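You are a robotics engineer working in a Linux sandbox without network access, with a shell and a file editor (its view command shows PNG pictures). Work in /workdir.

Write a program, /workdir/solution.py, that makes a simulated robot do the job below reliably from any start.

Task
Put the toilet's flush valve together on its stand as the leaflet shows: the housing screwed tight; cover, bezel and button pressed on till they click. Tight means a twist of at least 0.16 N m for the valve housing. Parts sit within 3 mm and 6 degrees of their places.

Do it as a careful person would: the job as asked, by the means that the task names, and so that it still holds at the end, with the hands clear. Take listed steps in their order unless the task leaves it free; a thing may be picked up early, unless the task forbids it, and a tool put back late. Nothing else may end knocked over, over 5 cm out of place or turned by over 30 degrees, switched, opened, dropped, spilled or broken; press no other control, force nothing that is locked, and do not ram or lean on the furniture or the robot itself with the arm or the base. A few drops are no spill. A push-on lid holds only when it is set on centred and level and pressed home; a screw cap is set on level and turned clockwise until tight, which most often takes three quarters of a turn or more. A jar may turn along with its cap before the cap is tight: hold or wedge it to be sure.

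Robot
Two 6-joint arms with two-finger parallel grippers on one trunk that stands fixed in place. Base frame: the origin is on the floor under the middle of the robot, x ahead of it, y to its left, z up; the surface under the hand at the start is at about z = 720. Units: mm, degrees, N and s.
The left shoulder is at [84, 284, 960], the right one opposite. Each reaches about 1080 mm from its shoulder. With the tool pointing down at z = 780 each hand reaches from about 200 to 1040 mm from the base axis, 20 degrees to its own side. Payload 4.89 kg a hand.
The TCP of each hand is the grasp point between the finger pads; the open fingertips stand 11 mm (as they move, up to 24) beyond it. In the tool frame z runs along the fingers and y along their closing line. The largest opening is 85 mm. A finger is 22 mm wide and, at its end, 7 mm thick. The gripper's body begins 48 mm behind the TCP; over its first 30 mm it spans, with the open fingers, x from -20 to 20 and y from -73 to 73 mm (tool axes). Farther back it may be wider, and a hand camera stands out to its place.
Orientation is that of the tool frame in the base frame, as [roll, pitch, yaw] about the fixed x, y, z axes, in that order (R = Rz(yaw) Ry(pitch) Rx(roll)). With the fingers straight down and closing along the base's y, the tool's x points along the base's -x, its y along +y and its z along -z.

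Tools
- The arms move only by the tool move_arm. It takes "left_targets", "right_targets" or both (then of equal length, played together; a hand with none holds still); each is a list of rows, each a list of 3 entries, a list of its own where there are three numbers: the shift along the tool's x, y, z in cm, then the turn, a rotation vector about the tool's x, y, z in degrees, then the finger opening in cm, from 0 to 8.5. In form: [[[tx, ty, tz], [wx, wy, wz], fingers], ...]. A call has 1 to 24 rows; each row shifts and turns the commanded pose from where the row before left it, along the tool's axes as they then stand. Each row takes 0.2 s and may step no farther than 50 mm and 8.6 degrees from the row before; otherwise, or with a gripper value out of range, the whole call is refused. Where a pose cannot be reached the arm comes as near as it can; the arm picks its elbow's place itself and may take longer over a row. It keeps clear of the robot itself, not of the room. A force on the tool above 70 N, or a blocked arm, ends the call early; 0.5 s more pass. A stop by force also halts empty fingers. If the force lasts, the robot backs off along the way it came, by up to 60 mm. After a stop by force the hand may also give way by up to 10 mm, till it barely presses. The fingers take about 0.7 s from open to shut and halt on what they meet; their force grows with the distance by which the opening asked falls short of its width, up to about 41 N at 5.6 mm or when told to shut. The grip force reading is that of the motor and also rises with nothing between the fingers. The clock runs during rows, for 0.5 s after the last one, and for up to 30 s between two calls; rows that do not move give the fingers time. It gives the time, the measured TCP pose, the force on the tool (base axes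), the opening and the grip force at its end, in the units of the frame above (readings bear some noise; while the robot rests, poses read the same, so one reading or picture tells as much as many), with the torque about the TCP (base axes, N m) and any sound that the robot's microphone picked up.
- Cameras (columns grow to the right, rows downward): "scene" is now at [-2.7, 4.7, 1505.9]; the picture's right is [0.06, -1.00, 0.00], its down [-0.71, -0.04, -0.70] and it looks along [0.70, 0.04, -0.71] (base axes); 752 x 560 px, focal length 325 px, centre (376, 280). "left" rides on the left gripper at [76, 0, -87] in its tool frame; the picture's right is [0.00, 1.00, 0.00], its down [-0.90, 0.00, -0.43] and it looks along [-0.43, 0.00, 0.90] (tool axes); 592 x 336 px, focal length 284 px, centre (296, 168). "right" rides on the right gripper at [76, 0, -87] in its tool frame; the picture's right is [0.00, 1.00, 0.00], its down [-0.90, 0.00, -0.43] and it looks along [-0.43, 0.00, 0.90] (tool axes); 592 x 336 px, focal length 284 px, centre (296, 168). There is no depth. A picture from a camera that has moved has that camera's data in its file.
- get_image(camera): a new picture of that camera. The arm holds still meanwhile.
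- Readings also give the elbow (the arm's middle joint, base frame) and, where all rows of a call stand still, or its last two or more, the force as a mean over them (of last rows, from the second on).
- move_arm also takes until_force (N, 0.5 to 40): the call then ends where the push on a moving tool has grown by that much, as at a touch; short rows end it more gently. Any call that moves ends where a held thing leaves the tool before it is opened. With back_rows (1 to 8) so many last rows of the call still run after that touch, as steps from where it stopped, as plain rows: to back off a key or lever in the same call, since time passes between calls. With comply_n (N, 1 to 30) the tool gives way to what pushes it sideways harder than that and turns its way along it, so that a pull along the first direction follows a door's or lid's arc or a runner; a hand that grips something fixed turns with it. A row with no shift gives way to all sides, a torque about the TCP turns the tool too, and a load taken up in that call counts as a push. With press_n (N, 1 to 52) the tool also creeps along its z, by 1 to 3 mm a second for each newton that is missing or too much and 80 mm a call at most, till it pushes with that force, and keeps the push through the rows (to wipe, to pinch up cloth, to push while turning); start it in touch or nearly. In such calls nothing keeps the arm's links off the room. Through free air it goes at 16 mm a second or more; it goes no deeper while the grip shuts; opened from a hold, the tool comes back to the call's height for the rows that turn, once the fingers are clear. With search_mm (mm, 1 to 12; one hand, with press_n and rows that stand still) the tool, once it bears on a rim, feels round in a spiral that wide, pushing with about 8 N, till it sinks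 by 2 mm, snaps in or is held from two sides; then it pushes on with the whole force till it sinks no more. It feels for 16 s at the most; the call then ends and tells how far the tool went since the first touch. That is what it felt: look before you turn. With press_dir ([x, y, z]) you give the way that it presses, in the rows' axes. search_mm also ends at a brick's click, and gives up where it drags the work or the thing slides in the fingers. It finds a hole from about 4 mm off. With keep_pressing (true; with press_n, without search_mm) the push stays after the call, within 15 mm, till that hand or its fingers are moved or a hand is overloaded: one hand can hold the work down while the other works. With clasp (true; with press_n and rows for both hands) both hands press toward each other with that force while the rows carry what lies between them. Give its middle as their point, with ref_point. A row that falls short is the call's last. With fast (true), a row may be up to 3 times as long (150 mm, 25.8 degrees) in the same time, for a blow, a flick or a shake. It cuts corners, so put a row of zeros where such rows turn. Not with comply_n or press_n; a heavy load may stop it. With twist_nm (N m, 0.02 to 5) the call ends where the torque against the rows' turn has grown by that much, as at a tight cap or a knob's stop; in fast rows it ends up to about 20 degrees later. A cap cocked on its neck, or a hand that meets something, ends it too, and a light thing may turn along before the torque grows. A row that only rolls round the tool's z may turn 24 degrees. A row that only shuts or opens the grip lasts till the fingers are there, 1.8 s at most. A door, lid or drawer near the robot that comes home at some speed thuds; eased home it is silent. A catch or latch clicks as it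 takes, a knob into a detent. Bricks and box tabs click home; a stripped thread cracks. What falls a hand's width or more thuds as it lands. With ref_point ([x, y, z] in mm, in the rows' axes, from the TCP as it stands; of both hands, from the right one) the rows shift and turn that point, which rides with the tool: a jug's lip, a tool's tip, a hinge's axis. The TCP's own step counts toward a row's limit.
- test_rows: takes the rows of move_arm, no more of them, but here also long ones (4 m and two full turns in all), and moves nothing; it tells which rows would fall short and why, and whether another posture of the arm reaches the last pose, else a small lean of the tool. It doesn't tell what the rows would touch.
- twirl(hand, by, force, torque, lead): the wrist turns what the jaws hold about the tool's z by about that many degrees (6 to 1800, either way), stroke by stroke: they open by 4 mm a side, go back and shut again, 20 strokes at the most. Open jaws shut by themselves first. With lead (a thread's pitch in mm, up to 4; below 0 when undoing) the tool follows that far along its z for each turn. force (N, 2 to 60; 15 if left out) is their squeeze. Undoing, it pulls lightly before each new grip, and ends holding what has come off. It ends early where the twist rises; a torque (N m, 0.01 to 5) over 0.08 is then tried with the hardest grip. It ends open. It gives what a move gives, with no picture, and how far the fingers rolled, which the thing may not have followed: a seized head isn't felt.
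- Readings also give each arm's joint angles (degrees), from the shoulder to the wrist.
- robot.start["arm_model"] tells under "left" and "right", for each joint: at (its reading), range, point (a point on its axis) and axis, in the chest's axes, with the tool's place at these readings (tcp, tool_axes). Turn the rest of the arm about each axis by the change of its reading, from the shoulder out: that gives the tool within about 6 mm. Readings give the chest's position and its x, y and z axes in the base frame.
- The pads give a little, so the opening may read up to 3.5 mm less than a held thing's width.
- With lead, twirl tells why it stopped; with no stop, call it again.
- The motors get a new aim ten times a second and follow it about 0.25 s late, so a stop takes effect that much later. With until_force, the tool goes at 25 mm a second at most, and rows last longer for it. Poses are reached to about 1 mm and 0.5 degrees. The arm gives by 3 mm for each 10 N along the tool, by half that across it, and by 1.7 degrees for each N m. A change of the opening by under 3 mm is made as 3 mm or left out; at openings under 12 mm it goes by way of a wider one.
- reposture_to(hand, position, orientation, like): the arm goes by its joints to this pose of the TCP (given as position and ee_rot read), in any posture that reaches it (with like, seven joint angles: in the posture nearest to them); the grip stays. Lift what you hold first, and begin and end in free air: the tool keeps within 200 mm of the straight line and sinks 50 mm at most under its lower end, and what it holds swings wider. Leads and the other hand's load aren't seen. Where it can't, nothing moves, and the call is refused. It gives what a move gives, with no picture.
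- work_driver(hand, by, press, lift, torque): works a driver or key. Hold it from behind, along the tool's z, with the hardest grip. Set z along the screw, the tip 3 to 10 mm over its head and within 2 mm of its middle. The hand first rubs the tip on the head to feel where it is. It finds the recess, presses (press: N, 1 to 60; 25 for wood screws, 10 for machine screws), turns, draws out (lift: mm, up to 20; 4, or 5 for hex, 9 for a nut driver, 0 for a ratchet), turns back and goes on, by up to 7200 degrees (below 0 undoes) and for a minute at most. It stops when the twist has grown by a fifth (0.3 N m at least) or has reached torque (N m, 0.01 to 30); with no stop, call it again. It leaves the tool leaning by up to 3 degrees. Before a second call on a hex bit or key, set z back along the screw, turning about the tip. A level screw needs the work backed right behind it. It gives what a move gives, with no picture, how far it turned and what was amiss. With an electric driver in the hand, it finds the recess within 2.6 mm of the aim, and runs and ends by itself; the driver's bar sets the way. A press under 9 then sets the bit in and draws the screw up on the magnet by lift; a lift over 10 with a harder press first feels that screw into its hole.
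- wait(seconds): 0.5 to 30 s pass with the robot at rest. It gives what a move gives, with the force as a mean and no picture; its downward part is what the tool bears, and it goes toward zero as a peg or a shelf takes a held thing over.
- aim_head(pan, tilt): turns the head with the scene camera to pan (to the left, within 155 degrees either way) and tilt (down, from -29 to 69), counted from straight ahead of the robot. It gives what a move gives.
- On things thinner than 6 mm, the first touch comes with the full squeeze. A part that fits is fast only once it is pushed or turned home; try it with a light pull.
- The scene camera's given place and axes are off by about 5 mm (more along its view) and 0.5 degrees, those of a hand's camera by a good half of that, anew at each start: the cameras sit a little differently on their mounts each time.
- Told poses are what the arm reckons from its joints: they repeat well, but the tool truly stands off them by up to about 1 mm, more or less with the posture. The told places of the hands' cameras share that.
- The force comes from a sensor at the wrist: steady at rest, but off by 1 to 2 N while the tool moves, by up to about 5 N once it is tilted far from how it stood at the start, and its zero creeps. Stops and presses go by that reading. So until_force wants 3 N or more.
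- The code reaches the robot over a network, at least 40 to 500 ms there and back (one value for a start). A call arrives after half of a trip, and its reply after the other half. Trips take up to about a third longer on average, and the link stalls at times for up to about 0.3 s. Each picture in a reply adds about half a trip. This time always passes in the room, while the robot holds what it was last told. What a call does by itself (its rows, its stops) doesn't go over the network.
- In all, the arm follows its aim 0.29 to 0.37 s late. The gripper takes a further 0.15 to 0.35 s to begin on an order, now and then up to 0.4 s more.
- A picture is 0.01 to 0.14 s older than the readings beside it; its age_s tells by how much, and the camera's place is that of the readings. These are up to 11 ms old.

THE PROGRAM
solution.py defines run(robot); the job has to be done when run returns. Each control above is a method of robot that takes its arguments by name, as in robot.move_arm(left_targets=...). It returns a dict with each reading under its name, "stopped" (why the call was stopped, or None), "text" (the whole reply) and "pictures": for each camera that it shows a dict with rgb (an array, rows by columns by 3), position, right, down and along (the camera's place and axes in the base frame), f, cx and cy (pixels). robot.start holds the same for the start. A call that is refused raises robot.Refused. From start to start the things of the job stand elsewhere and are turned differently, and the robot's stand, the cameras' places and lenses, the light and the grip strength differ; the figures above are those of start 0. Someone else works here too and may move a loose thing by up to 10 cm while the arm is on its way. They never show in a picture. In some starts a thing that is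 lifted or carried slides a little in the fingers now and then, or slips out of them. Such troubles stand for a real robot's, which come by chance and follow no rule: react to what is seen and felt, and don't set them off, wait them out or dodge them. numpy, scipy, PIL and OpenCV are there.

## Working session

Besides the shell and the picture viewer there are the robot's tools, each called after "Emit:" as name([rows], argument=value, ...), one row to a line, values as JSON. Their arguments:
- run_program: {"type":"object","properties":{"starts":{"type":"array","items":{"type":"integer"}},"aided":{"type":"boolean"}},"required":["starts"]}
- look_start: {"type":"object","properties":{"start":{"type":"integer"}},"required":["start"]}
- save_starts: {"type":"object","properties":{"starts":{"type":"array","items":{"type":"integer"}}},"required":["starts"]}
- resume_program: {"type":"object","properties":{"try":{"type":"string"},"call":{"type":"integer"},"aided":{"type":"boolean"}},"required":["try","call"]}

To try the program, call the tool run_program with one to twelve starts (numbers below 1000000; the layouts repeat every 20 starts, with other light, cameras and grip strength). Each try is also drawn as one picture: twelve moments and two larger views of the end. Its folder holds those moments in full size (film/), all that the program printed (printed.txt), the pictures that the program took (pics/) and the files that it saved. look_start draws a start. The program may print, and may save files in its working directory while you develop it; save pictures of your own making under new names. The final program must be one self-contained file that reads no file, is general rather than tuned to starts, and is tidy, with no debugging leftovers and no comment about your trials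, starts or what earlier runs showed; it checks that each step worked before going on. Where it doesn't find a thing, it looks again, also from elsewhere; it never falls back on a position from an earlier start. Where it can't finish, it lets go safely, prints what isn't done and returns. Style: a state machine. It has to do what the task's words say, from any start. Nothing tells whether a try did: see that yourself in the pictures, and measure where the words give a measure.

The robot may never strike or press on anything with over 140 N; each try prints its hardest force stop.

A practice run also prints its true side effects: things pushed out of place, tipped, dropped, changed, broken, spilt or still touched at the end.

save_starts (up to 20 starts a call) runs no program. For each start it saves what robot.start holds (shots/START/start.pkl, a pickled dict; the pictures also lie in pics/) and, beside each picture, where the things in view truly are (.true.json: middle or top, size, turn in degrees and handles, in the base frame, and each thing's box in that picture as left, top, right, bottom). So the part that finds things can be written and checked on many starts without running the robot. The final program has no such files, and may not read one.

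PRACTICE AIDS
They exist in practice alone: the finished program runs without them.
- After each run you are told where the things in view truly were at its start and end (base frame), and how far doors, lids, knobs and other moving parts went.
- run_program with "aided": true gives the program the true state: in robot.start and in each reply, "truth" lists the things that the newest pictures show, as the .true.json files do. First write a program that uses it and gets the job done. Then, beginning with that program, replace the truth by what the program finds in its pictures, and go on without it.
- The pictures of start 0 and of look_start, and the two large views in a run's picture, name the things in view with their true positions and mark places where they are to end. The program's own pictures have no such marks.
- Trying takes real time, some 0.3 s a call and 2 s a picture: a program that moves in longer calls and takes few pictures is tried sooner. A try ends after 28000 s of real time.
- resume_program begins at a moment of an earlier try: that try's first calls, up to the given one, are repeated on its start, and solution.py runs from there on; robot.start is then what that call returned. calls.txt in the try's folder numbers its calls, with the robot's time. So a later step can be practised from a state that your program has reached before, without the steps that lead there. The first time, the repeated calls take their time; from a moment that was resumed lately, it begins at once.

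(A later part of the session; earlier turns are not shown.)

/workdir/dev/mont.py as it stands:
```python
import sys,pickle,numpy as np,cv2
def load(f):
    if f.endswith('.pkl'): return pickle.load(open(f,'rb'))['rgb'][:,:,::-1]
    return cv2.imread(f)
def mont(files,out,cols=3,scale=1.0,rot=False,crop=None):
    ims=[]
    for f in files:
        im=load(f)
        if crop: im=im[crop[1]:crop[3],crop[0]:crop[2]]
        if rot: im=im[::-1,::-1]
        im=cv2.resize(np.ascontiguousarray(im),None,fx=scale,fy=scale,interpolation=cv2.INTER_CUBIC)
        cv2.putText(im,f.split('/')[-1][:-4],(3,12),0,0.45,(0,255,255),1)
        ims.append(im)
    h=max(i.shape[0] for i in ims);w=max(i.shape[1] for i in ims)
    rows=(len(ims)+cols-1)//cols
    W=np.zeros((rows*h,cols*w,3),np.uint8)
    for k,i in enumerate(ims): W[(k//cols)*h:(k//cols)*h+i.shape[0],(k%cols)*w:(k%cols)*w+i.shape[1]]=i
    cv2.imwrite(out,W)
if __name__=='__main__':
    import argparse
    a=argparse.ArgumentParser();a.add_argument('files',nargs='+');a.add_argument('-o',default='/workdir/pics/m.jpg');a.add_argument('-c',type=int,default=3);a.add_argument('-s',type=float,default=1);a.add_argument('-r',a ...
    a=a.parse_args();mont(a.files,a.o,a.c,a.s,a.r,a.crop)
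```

```bash
cd /workdir; cut -c1-330 runs/015_start0/printed.txt | grep -v "^left\|^chest\|^head\|^right"
```

```text
float seen [774.88 390.24 729.  ] [-0.12  0.24 -0.  ] 0.9162011173184358
 219.1 down p [775.5 390.  771.3] yaw 0.2 lean [-0.3 -0. ] F [ 0.  -0.5 -0.2] T [0.07 0.   0.01] w 64.3 gf 0.0 {}
 221.4 grip p [775.5 389.8 771.5] yaw 0.2 lean [0.2 0. ] F [-0.4 -0.2 -0.2] T [ 0.03 -0.06  0.  ] w 44.0 gf 39.9 {}
float gripped [ 0.57  0.19 42.75] 0.852760736196319
 226.0 over p [684.4 120.4 929.6] yaw -0.2 lean [ 0.1 -0. ] F [ 0.3  0.4 -1. ] T [-0.06  0.05  0.  ] w 44.0 gf 39.7 {}
float held [-0.19  0.42 43.11] [-0.28  0.7  -0.73] 0.8711656441717791 [[684.0, 121.0, 902.0], -90.0, 0, [887.0, 917.0]]
 228.3 aligned p [685.7 119.8 926.5] yaw 0.3 lean [0.1 0. ] F [ 0.2 -0.1 -0.1] T [0.   0.02 0.03] w 44.0 gf 40.1 {}
 233.6 touch p [685.8 120.8 850.7] yaw 0.3 lean [0.1 0. ] F [-0.3 -0.2  0.6] T [ 0.01 -0.06  0.02] w 44.0 gf 39.5 {'stopped': "stopped in row 23 (left hand): the force on the tool changed by as much as was asked; the commanded pose now lies on the row's line, as far along as the tool got", 'stopped in row 23 (left hand)': "the f
   foot [685.23 121.07 807.95] [[686.0, 121.0, 823.0], -90.0, 0, [808.0, 838.0]]
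 235.6 open p [685.8 120.8 850.7] yaw 0.3 lean [0.1 0. ] F [-0.1  0.  -0.1] T [-0.02 -0.01  0.01] w 63.7 gf 0.1 {}
    [[686.0, 121.0, 823.0], -90.0, 0, [808.0, 838.0]]
cover seen [ 661.34 -164.86  729.  ] [ 0.34 -0.86  0.  ] 0.9285714285714286
 245.5 down p [ 661.1 -165.4  756.4] yaw -0.3 lean [0.3 0.4] F [-0.1  0.   0.8] T [ 0.02 -0.01  0.01] w 80.0 gf 0.0 {}
 247.8 grip p [ 661.1 -165.3  756.7] yaw 0.2 lean [-0.2 -0.2] F [-0.3 -0.2  0.9] T [ 0.05 -0.02  0.01] w 60.0 gf 40.2 {}
cover gripped [-0.22 -0.54 27.41] 0.9239766081871345
 252.4 over p [685.3 119.4 914.4] yaw 0.3 lean [-0.1  0.1] F [-0.2 -0.6 -0.1] T [ 0.08 -0.02  0.01] w 60.0 gf 40.2 {}
cover held [-0.53 -0.74 27.4 ] [-0.08 -0.07 -0.16] 0.8596491228070176 [[685.0, 119.0, 902.0], -90.0, 0, [887.0, 917.0]]
 256.9 aligned p [684.9 120.4 909.9] yaw -0.2 lean [-0.1  0.1] F [ 0.2 -0.2  0.7] T [0.04 0.03 0.01] w 60.0 gf 39.7 {}
 261.9 touch p [685.5 120.  845.1] yaw -0.2 lean [-0.1  0. ] F [0.  0.  1.7] T [ 0.04 -0.01  0.02] w 60.0 gf 40.4 {'stopped': "stopped in row 22 (right hand): the force on the tool changed by as much as was asked; the commanded pose now lies on the row's line, as far along as the tool got", 'stopped in row 22 (right hand)': "the
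   foot [685.72 119.41 817.69] [[685.0, 120.0, 833.0], -90.0, 0, [817.0, 848.0]]
 263.9 press 5 p [685.6 120.1 845. ] yaw -0.2 lean [-0.1  0. ] F [-0.4  0.   4.7] T [ 0.01 -0.01  0.02] w 60.0 gf 40.2 {}
     [[686.0, 120.0, 832.0], -90.0, 0, [817.0, 848.0]] [[686.0, 120.0, 822.0], -105.0, 0, [766.0, 877.0]]
 265.8 press 10 p [685.8 120.5 844.9] yaw -0.2 lean [-0.1  0. ] F [-2.4 -1.4 11.5] T [0.   0.1  0.02] w 60.0 gf 40.3 {}
     [[686.0, 120.0, 832.0], -90.0, 0, [817.0, 847.0]] [[686.0, 120.0, 822.0], -105.0, 0, [766.0, 877.0]]
 267.7 press 15 p [685.9 120.5 844.8] yaw -0.2 lean [-0.  -0.1] F [-2.9 -2.  14.3] T [-0.01  0.14  0.03] w 60.0 gf 39.9 {}
     [[686.0, 120.0, 832.0], -90.0, 0, [817.0, 847.0]] [[686.0, 120.0, 822.0], -105.0, 0, [766.0, 877.0]]
 269.6 press 20 p [685.9 120.7 844.6] yaw -0.2 lean [-0.  -0.2] F [-4.3 -2.8 19.3] T [-0.06  0.11  0.03] w 60.0 gf 39.9 {}
     [[686.0, 121.0, 832.0], -90.0, 0, [817.0, 847.0]] [[686.0, 120.0, 822.0], -105.0, 0, [766.0, 877.0]]
 271.5 press 25 p [685.7 120.5 843.5] yaw -0.1 lean [-0.1 -0.3] F [-5.5 -3.5 25.1] T [-0.15  0.14  0.08] w 60.0 gf 39.6 {'heard': 'snap'}
     [[686.0, 120.0, 831.0], -90.0, 0, [816.0, 846.0]] [[686.0, 120.0, 822.0], -104.0, 0, [766.0, 877.0]]
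 273.4 press 30 p [686.  120.3 841. ] yaw -0.1 lean [ 0.1 -0.5] F [-3.3 -3.2 27.5] T [-0.09  0.01  0.05] w 60.0 gf 40.4 {}
     [[686.0, 120.0, 831.0], -90.0, 0, [816.0, 846.0]] [[686.0, 120.0, 821.0], -104.0, 0, [766.0, 877.0]]
 275.3 press 35 p [686.6 120.6 833.6] yaw -0.2 lean [-0.  -0.5] F [-3.7 -4.1 30.4] T [-0.13  0.05  0.05] w 60.0 gf 40.4 {}
     [[686.0, 120.0, 831.0], -90.0, 0, [816.0, 846.0]] [[686.0, 120.0, 821.0], -104.0, 0, [766.0, 877.0]]
 277.2 press 40 p [687.4 120.2 827.6] yaw -0.2 lean [ 0.1 -0.8] F [-3.4 -5.  39.2] T [-0.2   0.09  0.05] w 59.5 gf 38.8 {}
     [[686.0, 121.0, 831.0], -90.0, 0, [816.0, 846.0]] [[686.0, 121.0, 821.0], -104.0, 0, [765.0, 876.0]]
 279.1 press 45 p [687.6 120.4 827. ] yaw -0.1 lean [ 0.1 -0.8] F [-4.6 -6.3 45.8] T [-0.19  0.24  0.1 ] w 59.5 gf 38.7 {}
     [[686.0, 121.0, 831.0], -90.0, 0, [816.0, 846.0]] [[686.0, 121.0, 820.0], -104.0, 0, [765.0, 876.0]]
 282.0 open p [687.7 120.3 827.4] yaw 0.0 lean [ 0.1 -0.8] F [-0.1 -0.3  1.6] T [ 0.04 -0.01  0.  ] w 80.3 gf 0.0 {}
    [[685.0, 120.0, 831.0], -90.0, 0, [816.0, 846.0]]
FELL SHORT [686.3 120.5 890.5] [687.7 120.3 915. ]
ring seen [669.79 390.36 729.  ] [-0.21  0.36 -0.  ] 0.8058823529411765
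 292.0 down p [669.4 389.9 753.5] yaw -0.1 lean [-0.3 -0.1] F [-0.4 -0.2 -0.2] T [ 0.02 -0.07  0.01] w 58.4 gf 0.1 {}
 294.4 grip p [669.7 389.9 753.9] yaw -0.1 lean [0.  0.2] F [-0.6 -0.2 -0.1] T [ 0.03 -0.08  0.01] w 38.1 gf 40.3 {}
ring gripped [-0.45  0.22 24.98] 0.7225806451612903
 298.8 over p [685.2 119.7 912.5] yaw 0.4 lean [-0.1 -0.3] F [ 0.1  0.4 -0.4] T [-0.04  0.03 -0.01] w 38.1 gf 40.0 {}
ring held [-0.59  0.67 25.45] [-0.14 -0.2   0.49] 0.7302631578947368 [[686.0, 120.0, 893.0], -89.0, 1, [887.0, 900.0]]
 301.1 aligned p [684.4 120.  908.6] yaw -0.1 lean [-0.1  0.2] F [ 0.4  0.  -0.1] T [-0.01  0.05  0.01] w 38.1 gf 40.0 {}
 304.8 touch p [684.7 120.1 871.4] yaw -0.1 lean [-0.1  0.1] F [ 0.  -0.2  0.8] T [ 0.06 -0.01  0.02] w 38.1 gf 40.1 {'stopped': "stopped in row 16 (left hand): the force on the tool changed by as much as was asked; the commanded pose now lies on the row's line, as far along as the tool got", 'stopped in row 16 (left hand)': "th
   foot [685.1  120.28 846.42] [[685.0, 120.0, 852.0], -90.0, 0, [846.0, 858.0]]
 307.1 open p [684.6 120.1 871.4] yaw -0.1 lean [-0.1  0.1] F [ 0.  -0.4 -0.1] T [ 0.06 -0.01  0.01] w 57.6 gf 0.1 {}
    [[685.0, 120.0, 852.0], -90.0, 0, [846.0, 858.0]]
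bezel seen [660.92 -36.58 729.  ] [-0.08 -0.58 -0.  ] 0.6720647773279352
 319.7 down p [660.5 -36.8 762.7] yaw -0.0 lean [-0.3  0. ] F [ 0.1 -0.1  0.6] T [0.01 0.01 0.02] w 72.3 gf 0.0 {}
 322.0 grip p [660.3 -36.6 761.8] yaw -0.0 lean [ 0.2 -0. ] F [ 0.3 -0.5  0.5] T [0.07 0.04 0.04] w 52.0 gf 40.1 {}
bezel gripped [-1.49 -0.76 33.33] 0.7361111111111112
 325.9 over p [685.8 119.5 919.3] yaw -0.1 lean [-0.  -0.1] F [ 0.3 -0.5  0.4] T [0.07 0.04 0.  ] w 52.0 gf 40.3 {}
bezel held [-1.61 -0.8  33.32] [-0.42  0.2  -0.01] 0.7452830188679245 [[686.0, 120.0, 900.0], -90.0, 0, [887.0, 913.0]]
 327.2 aligned p [683.6 120.3 916.9] yaw -0.1 lean [-0.  -0.1] F [ 0.6 -0.1  0.2] T [ 0.03  0.09 -0.01] w 52.0 gf 39.7 {}
 329.6 touch p [684.6 120.6 899.9] yaw -0.1 lean [-0.  -0.2] F [ 0.2 -0.3  2.1] T [ 0.08 -0.05  0.01] w 52.0 gf 39.8 {'stopped': "stopped in row 9 (right hand): the force on the tool changed by as much as was asked; the commanded pose now lies on the row's line, as far along as the tool got", 'stopped in row 9 (right hand)': "th
   foot [686.2  119.83 866.57] [[685.0, 121.0, 880.0], -90.0, 0, [867.0, 894.0]]
 331.6 press 5 p [684.4 120.7 899.8] yaw -0.1 lean [ 0.1 -0.3] F [ 0.9 -0.2  4.8] T [0.08 0.   0.02] w 52.0 gf 39.9 {}
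     [[685.0, 121.0, 880.0], -90.0, 0, [867.0, 893.0]] [[685.0, 120.0, 820.0], -104.0, 0, [765.0, 876.0]]
 333.5 press 10 p [684.7 121.  899.6] yaw -0.1 lean [ 0.1 -0.3] F [ 0.1 -1.1 10.4] T [0.07 0.08 0.01] w 52.0 gf 40.4 {}
     [[685.0, 121.0, 880.0], -90.0, 0, [867.0, 893.0]] [[685.0, 121.0, 820.0], -104.0, 0, [765.0, 876.0]]
 335.4 press 15 p [684.3 121.  899.7] yaw -0.1 lean [ 0.1 -0.4] F [ 0.5 -1.1 13.9] T [0.07 0.03 0.01] w 52.0 gf 39.9 {}
     [[685.0, 121.0, 880.0], -90.0, 0, [867.0, 893.0]] [[685.0, 121.0, 820.0], -104.0, 0, [765.0, 876.0]]
 337.3 press 20 p [684.6 120.8 899.6] yaw -0.1 lean [ 0.2 -0.5] F [ 0.3 -0.3 18.7] T [0.06 0.12 0.02] w 52.0 gf 39.7 {}
     [[685.0, 121.0, 880.0], -90.0, 0, [867.0, 893.0]] [[685.0, 121.0, 820.0], -104.0, 0, [765.0, 876.0]]
 339.2 press 25 p [684.8 120.8 899.4] yaw -0.1 lean [ 0.3 -0.6] F [-0.2 -0.9 24.2] T [0.07 0.11 0.01] w 52.0 gf 40.5 {}
     [[685.0, 121.0, 880.0], -90.0, 0, [867.0, 893.0]] [[685.0, 121.0, 820.0], -104.0, 0, [765.0, 876.0]]
 341.1 press 30 p [685.  121.1 898.2] yaw -0.1 lean [ 0.1 -0.6] F [-0.8 -2.4 29.8] T [-0.09  0.19  0.04] w 52.0 gf 40.1 {'heard': 'snap'}
     [[686.0, 121.0, 879.0], -90.0, 0, [866.0, 892.0]] [[686.0, 121.0, 820.0], -104.0, 0, [765.0, 876.0]]
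 343.0 press 35 p [684.9 121.3 898.2] yaw -0.1 lean [ 0.1 -0.9] F [-0.3 -2.8 34.5] T [-0.09  0.14  0.03] w 52.0 gf 40.4 {}
     [[686.0, 121.0, 879.0], -90.0, 0, [866.0, 892.0]] [[686.0, 121.0, 820.0], -104.0, 0, [765.0, 876.0]]
 344.9 press 40 p [685.3 121.1 898. ] yaw -0.1 lean [ 0.3 -1.1] F [-0.2 -2.  39.5] T [-0.04  0.13  0.02] w 52.0 gf 40.1 {}
     [[686.0, 121.0, 879.0], -90.0, 0, [866.0, 892.0]] [[686.0, 121.0, 820.0], -104.0, 0, [765.0, 876.0]]
 346.8 press 45 p [686.1 121.3 893.7] yaw -0.1 lean [ 0.4 -1.2] F [-0.9 -2.7 40.7] T [0.03 0.07 0.02] w 52.0 gf 40.1 {}
     [[687.0, 121.0, 879.0], -90.0, 0, [866.0, 892.0]] [[686.0, 121.0, 820.0], -104.0, 0, [764.0, 876.0]]
 349.7 open p [686.4 121.2 894.2] yaw -0.1 lean [ 0.4 -1.2] F [ 0.5 -0.6  0.6] T [0.09 0.07 0.01] w 72.8 gf 0.1 {}
    [[686.0, 121.0, 879.0], -90.0, 0, [866.0, 892.0]]
FELL SHORT [684.7 120.6 909.9] [686.4 121.2 934.2]
button seen [725.32 -96.56 729.  ] [ 0.32 -0.56 -0.  ] 0.75
 359.0 down p [725.  -96.  763.5] yaw 0.0 lean [0. 0.] F [-0.2 -0.2  0.3] T [ 0.05 -0.04  0.02] w 60.5 gf 0.1 {}
 361.3 grip p [725.1 -95.9 763.8] yaw 0.0 lean [0. 0.] F [ 0.2 -0.1  0.3] T [0.02 0.03 0.02] w 40.0 gf 39.9 {}
button gripped [-0.62 -0.33 34.88] 0.7210884353741497
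 365.7 over p [686.4 119.6 938.8] yaw 0.0 lean [0. 0.] F [ 0.2 -0.4  0.1] T [0.09 0.02 0.  ] w 40.0 gf 40.1 {}
button held [-1.42 -0.62 36.31] [ 0.11  0.26 -0.03] 0.7808219178082192 [[686.0, 119.0, 913.0], -90.0, 0, [904.0, 923.0]]
 370.4 aligned p [684.6 119.4 934.8] yaw 0.0 lean [0. 0.] F [ 0.8 -0.3  0.5] T [ 0.05  0.1  -0.01] w 40.0 gf 39.5 {}
 372.6 touch p [685.4 119.3 918.4] yaw 0.0 lean [0. 0.] F [ 0.3 -0.1  1.6] T [0.01 0.04 0.01] w 40.0 gf 40.1 {'stopped': "stopped in row 8 (right hand): the force on the tool changed by as much as was asked; the commanded pose now lies on the row's line, as far along as the tool got", 'stopped in row 8 (right hand)': "the force 
   foot [686.02 118.97 883.52] [[685.0, 119.0, 893.0], -90.0, 0, [883.0, 902.0]]
 374.6 press 5 p [685.4 119.4 918.3] yaw 0.0 lean [0. 0.] F [ 0.1 -0.3  4.5] T [0.01 0.04 0.  ] w 40.0 gf 39.4 {}
     [[685.0, 119.0, 893.0], -90.0, 0, [883.0, 902.0]] [[685.0, 120.0, 820.0], -103.0, 0, [765.0, 876.0]]
 376.5 press 10 p [685.7 119.6 918.2] yaw 0.0 lean [ 0.1 -0.1] F [-0.1 -0.5  9.9] T [0.01 0.05 0.01] w 40.0 gf 40.4 {}
     [[686.0, 120.0, 893.0], -90.0, 0, [883.0, 902.0]] [[685.0, 120.0, 820.0], -103.0, 0, [765.0, 876.0]]
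 378.4 press 15 p [685.7 119.9 918.1] yaw 0.0 lean [ 0.1 -0.2] F [ 0.1 -0.4 15. ] T [-0.04  0.11  0.01] w 40.0 gf 40.1 {}
     [[686.0, 120.0, 893.0], -90.0, 0, [883.0, 902.0]] [[685.0, 120.0, 820.0], -103.0, 0, [765.0, 876.0]]
 380.3 press 20 p [685.3 119.9 918. ] yaw 0.0 lean [ 0.2 -0.4] F [ 0.6 -0.5 20.3] T [-0.03  0.08  0.  ] w 40.0 gf 39.8 {}
     [[685.0, 120.0, 893.0], -90.0, 0, [883.0, 902.0]] [[685.0, 120.0, 820.0], -103.0, 0, [765.0, 876.0]]
 382.2 press 25 p [685.6 119.7 918. ] yaw 0.0 lean [ 0.3 -0.5] F [ 0.8  0.2 24. ] T [-0.06  0.19  0.01] w 40.0 gf 39.8 {}
     [[686.0, 120.0, 892.0], -90.0, 0, [883.0, 902.0]] [[685.0, 120.0, 820.0], -103.0, 0, [765.0, 876.0]]
 384.1 press 30 p [686.  119.8 917.8] yaw 0.0 lean [ 0.3 -0.6] F [ 0.   0.1 29.3] T [-0.1   0.19  0.  ] w 40.0 gf 40.0 {}
     [[686.0, 120.0, 892.0], -90.0, 0, [883.0, 902.0]] [[686.0, 120.0, 820.0], -103.0, 0, [765.0, 876.0]]
 386.0 press 35 p [686.1 119.7 916.6] yaw 0.1 lean [ 0.2 -0.7] F [-1.2 -1.  34.5] T [-0.1   0.14  0.01] w 40.0 gf 40.1 {'heard': 'snap'}
     [[686.0, 120.0, 891.0], -90.0, 0, [882.0, 901.0]] [[686.0, 120.0, 820.0], -103.0, 0, [765.0, 876.0]]
 387.9 press 40 p [686.6 120.1 916.3] yaw 0.1 lean [ 0.5 -0.9] F [-2.3 -1.6 40.8] T [-0.06  0.05  0.03] w 40.0 gf 40.1 {}
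     [[687.0, 120.0, 891.0], -90.0, 1, [882.0, 901.0]] [[686.0, 120.0, 820.0], -103.0, 1, [764.0, 876.0]]
 389.8 press 45 p [686.7 120.3 915.6] yaw 0.1 lean [ 0.5 -1. ] F [-1.5 -1.8 44.3] T [-0.04  0.04  0.02] w 40.0 gf 40.7 {}
     [[687.0, 121.0, 891.0], -90.0, 1, [882.0, 901.0]] [[686.0, 120.0, 820.0], -103.0, 1, [764.0, 876.0]]
 392.8 open p [686.9 120.4 916. ] yaw 0.1 lean [ 0.5 -1. ] F [ 0.4 -0.4  0.5] T [0.08 0.07 0.02] w 60.5 gf 0.1 {}
    [[686.0, 120.0, 892.0], -90.0, 0, [882.0, 901.0]]
FELL SHORT [685.7 119.1 930.1] [686.9 120.4 956. ]
FELL SHORT [787.9 118.7 908.8] [805.4 119.4 900. ]
```

```bash
cd /workdir; python3 dev/mont.py runs/008_start0/look_seat.pkl runs/013_start0/look_piston.pkl runs/013_start0/look_housing.pkl runs/015_start0/look_{float,cover,ring,bezel,button}.pkl runs/014_start0/done_housing.pkl runs/015_start0/done_{float,cover,ring,bezel,button}.pkl runs/015_start0/side0.pkl -c 5 -s 1.6 --crop 176 20 416 280 -o /workdir/pics/m.jpg; grep -n -i "left the\|leaves\|ring" runs/004_start6/printed.txt | cut -c1-400 | head -20
```

```text
38:ring down position=[618.5, 190.0, 748.5] ee_rot=[179.9, 0.1, -179.9] ft_force=[0.2, -0.3, -0.4] ft_torque=[0.04, 0.02, 0.0] width=58.0 grip_force=0.0 stop=None
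39:ring grip position=[618.8, 189.8, 751.8] ee_rot=[-180.0, 0.1, -179.9] ft_force=[0.2, -2.8, 7.5] ft_torque=[-0.01, 0.07, 0.02] width=37.9 grip_force=32.8 stop=None
40:ring up position=[618.7, 189.9, 898.4] ee_rot=[-180.0, 0.1, -179.9] ft_force=[0.2, -0.1, -0.6] ft_torque=[0.01, 0.02, 0.0] width=37.9 grip_force=32.3 stop=None
41:ring show position=[598.0, -9.5, 1008.3] ee_rot=[-179.9, -0.1, -90.2] ft_force=[-0.1, -0.2, -0.3] ft_torque=[0.05, -0.04, 0.0] width=37.9 grip_force=31.9 stop=None
43:ring back position=[619.0, 189.7, 752.5] ee_rot=[-179.9, -0.1, -112.8] ft_force=[-0.3, -1.5, 4.0] ft_torque=[0.09, 0.06, 0.02] width=29.2 grip_force=0.4 stop=None
```

View /workdir/pics/m.jpg

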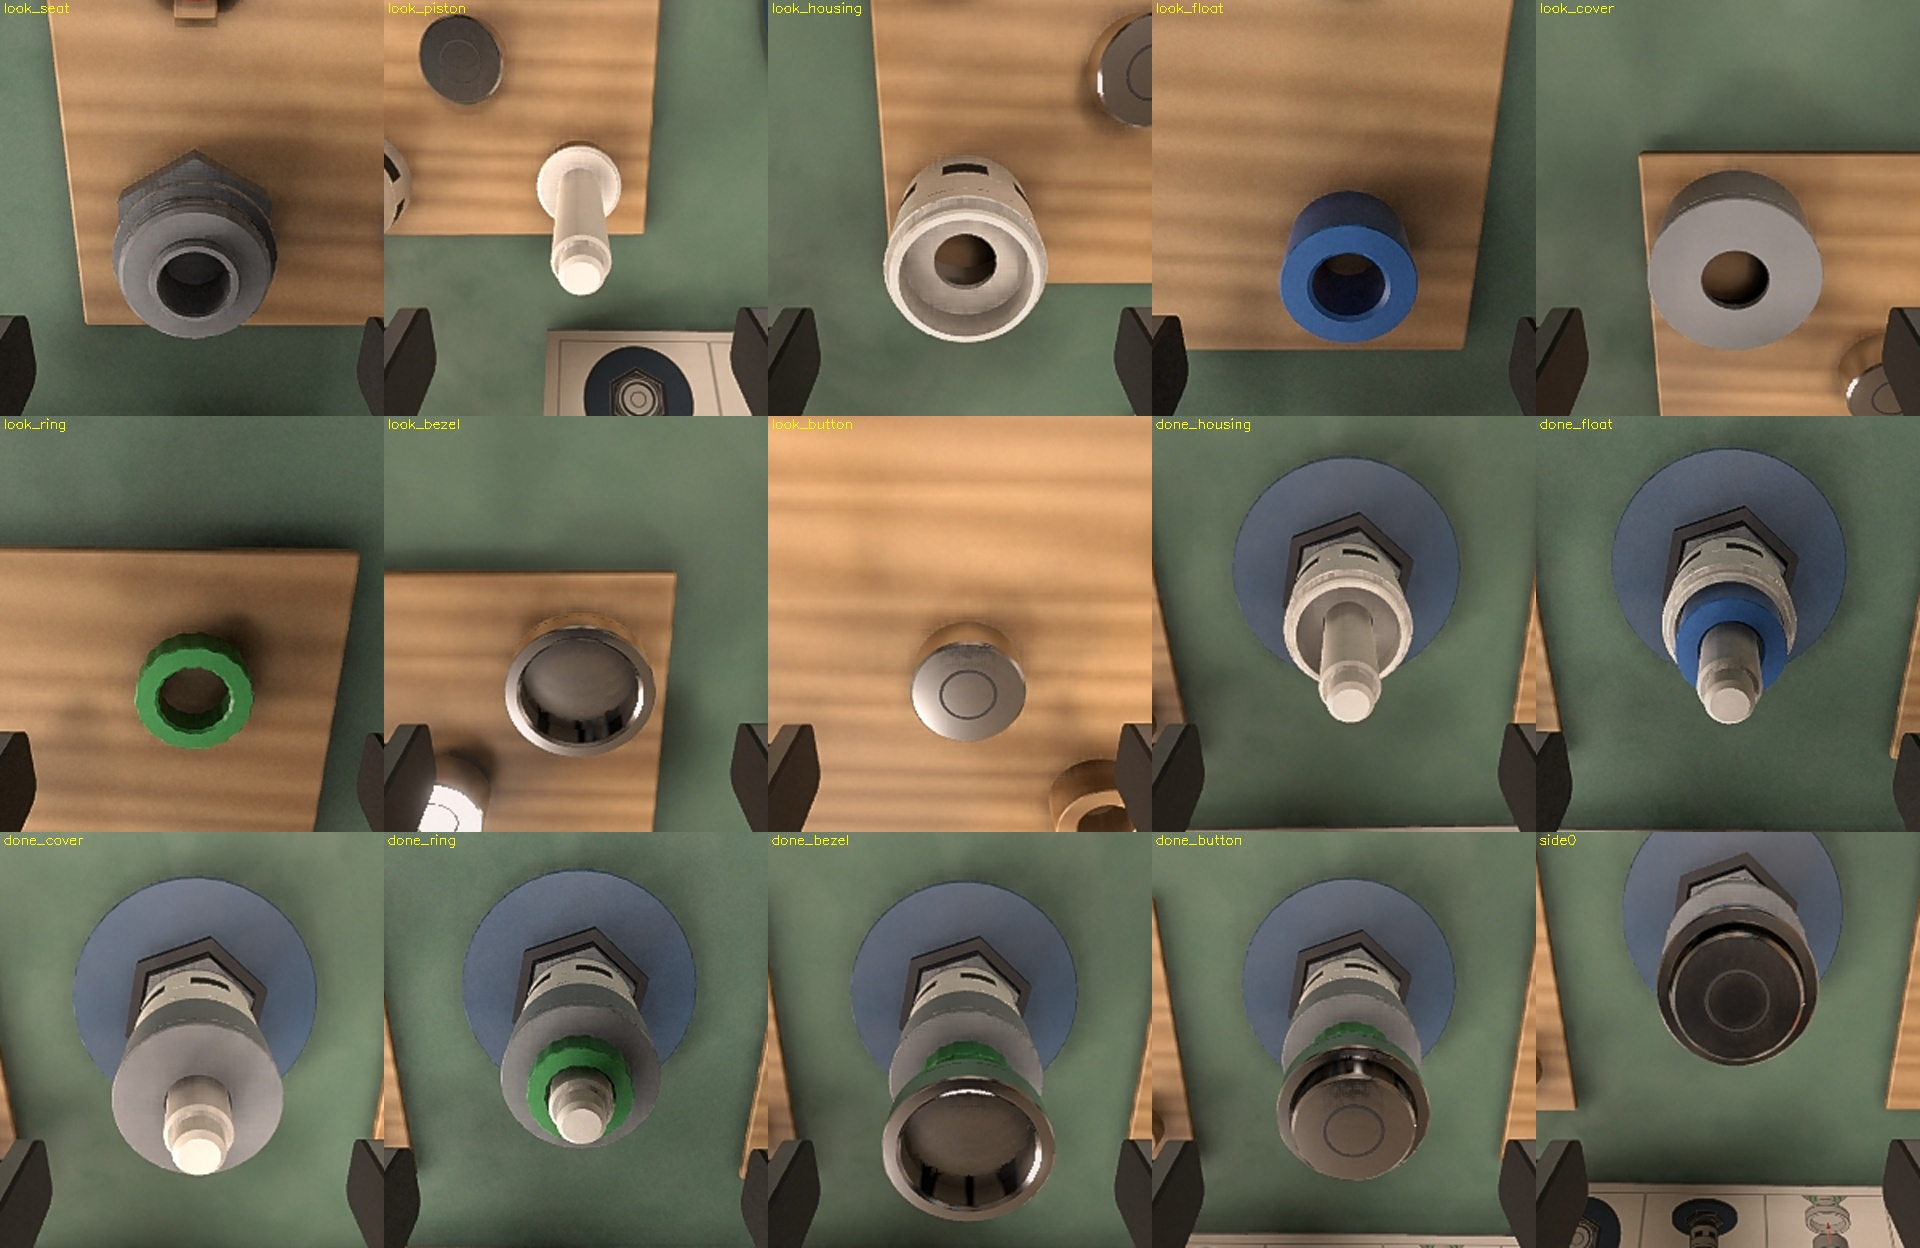

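```bash
cd /workdir; python3 dev/mont.py $(for i in 0 1 2 3 4 5 6 7 8 9 10 11 12 13 14 15; do echo shots/$i/pics/000_right.png; done) -c 4 -s 0.84 -o /workdir/pics/m.jpg; python3 - <<'EOF'
import pickle
for i in range(20):
    s=pickle.load(open(f'/workdir/shots/{i}/start.pkl','rb'))
    print(i,s['left_position'],s['right_position'],s['left_ee_rot'],s['right_ee_rot'],s['chest position'], s['pictures']['scene']['position'])
EOF
```

```text
0 [605.2, 381.4, 1042.5] [553.1, -91.4, 1065.1] [-180.0, 0.0, -180.0] [180.0, 0.0, 180.0] [0.1, -0.2, 960.0] [  -2.7    4.7 1505.9]
1 [680.9, 395.2, 996.7] [537.0, -160.7, 1069.6] [-180.0, 0.0, 180.0] [-180.0, 0.0, -180.0] [0.1, -0.1, 959.9] [  13.  -858.  1447.5]
2 [661.2, 297.6, 1038.3] [611.3, -155.6, 1023.1] [-180.0, 0.0, -180.0] [179.9, 0.0, -179.9] [0.0, 0.1, 960.1] [-8.0000e-01  2.0000e+00  1.5089e+03]
3 [550.1, 265.8, 1017.8] [576.8, -254.7, 963.0] [180.0, 0.0, 180.0] [-180.0, 0.0, -180.0] [0.1, 0.0, 960.1] [ 305.6 -366.6 1990.4]
4 [620.5, 240.7, 1061.4] [640.3, -247.5, 1007.7] [180.0, 0.0, 180.0] [-180.0, 0.0, -180.0] [-0.1, 0.0, 959.9] [  66.8 -615.2 1019.4]
5 [570.0, 211.6, 1057.5] [583.2, -181.9, 960.1] [-180.0, 0.1, 180.0] [180.0, -0.1, 180.0] [-0.0, 0.0, 960.1] [ 253.6 -236.1 1972. ]
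6 [625.7, 131.9, 963.7] [628.6, -413.9, 1037.9] [180.0, 0.0, -180.0] [-180.0, 0.0, -180.0] [0.0, -0.0, 960.1] [-253.  -867.3 1246.4]
7 [682.0, 242.0, 994.7] [628.2, -239.8, 1069.6] [180.0, 0.0, 180.0] [180.0, 0.0, 180.0] [-0.1, -0.1, 960.0] [-1.1000e+00  1.0000e+00  1.5084e+03]
8 [610.7, 351.5, 1001.3] [685.3, -141.0, 978.7] [180.0, 0.0, -180.0] [-180.0, 0.0, 180.0] [-0.2, -0.1, 960.0] [  -4.9    8.4 1502.9]
9 [583.6, 370.0, 1002.8] [537.5, -158.2, 1038.1] [180.0, 0.1, 180.0] [-180.0, 0.0, 180.0] [0.0, 0.0, 960.0] [ -257.2 -1559.7  1917. ]
10 [583.8, 240.9, 994.3] [669.4, -312.8, 1018.4] [180.0, 0.0, 180.0] [-180.0, 0.0, 180.0] [0.0, 0.0, 960.1] [  80.6 -581.8 1090.6]
11 [684.5, 366.6, 1020.6] [532.4, -176.2, 980.4] [180.0, 0.0, 180.0] [180.0, 0.0, 180.0] [0.2, 0.1, 959.9] [ 205.3 -219.6 1926.4]
12 [639.9, 158.3, 1067.0] [583.4, -334.1, 1009.6] [-180.0, 0.0, -180.0] [-179.9, 0.0, -180.0] [-0.1, -0.1, 960.1] [ 274.6 -832.3 1137.3]
13 [596.5, 175.9, 982.1] [526.9, -191.0, 1016.3] [-180.0, 0.0, 180.0] [180.0, 0.0, 180.0] [-0.0, -0.2, 960.0] [ 470.7 -770.9 1510.4]
14 [689.3, 293.7, 998.2] [547.9, -118.2, 1021.2] [-180.0, 0.0, 180.0] [179.9, 0.1, 180.0] [0.1, -0.0, 960.2] [  192.2 -1208.3  1973.6]
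15 [619.5, 167.0, 990.0] [648.6, -307.5, 985.5] [180.0, 0.0, 180.0] [-180.0, 0.0, -180.0] [0.1, -0.1, 959.9] [   73.  -1472.   1525.7]
16 [674.1, 234.7, 977.5] [511.1, -311.4, 1033.5] [180.0, 0.0, -180.0] [180.0, 0.0, 180.0] [0.0, 0.1, 960.2] [ -657.4 -1465.3  1964.9]
17 [550.9, 235.1, 1023.9] [633.5, -317.5, 965.1] [-180.0, 0.0, 180.0] [-180.0, 0.0, -179.9] [0.1, -0.0, 960.0] [ 118.4 -409.1 1649.4]
18 [660.1, 241.2, 1039.9] [525.0, -196.4, 982.5] [180.0, 0.0, -180.0] [-180.0, 0.0, 180.0] [-0.0, 0.3, 960.0] [   19.7 -1759.5  2134.1]
19 [687.0, 178.7, 990.9] [597.4, -311.6, 1045.7] [-179.9, 0.1, 180.0] [-179.9, -0.1, -179.8] [0.0, 0.1, 960.0] [-217.8 -812.7 1311.8]
```

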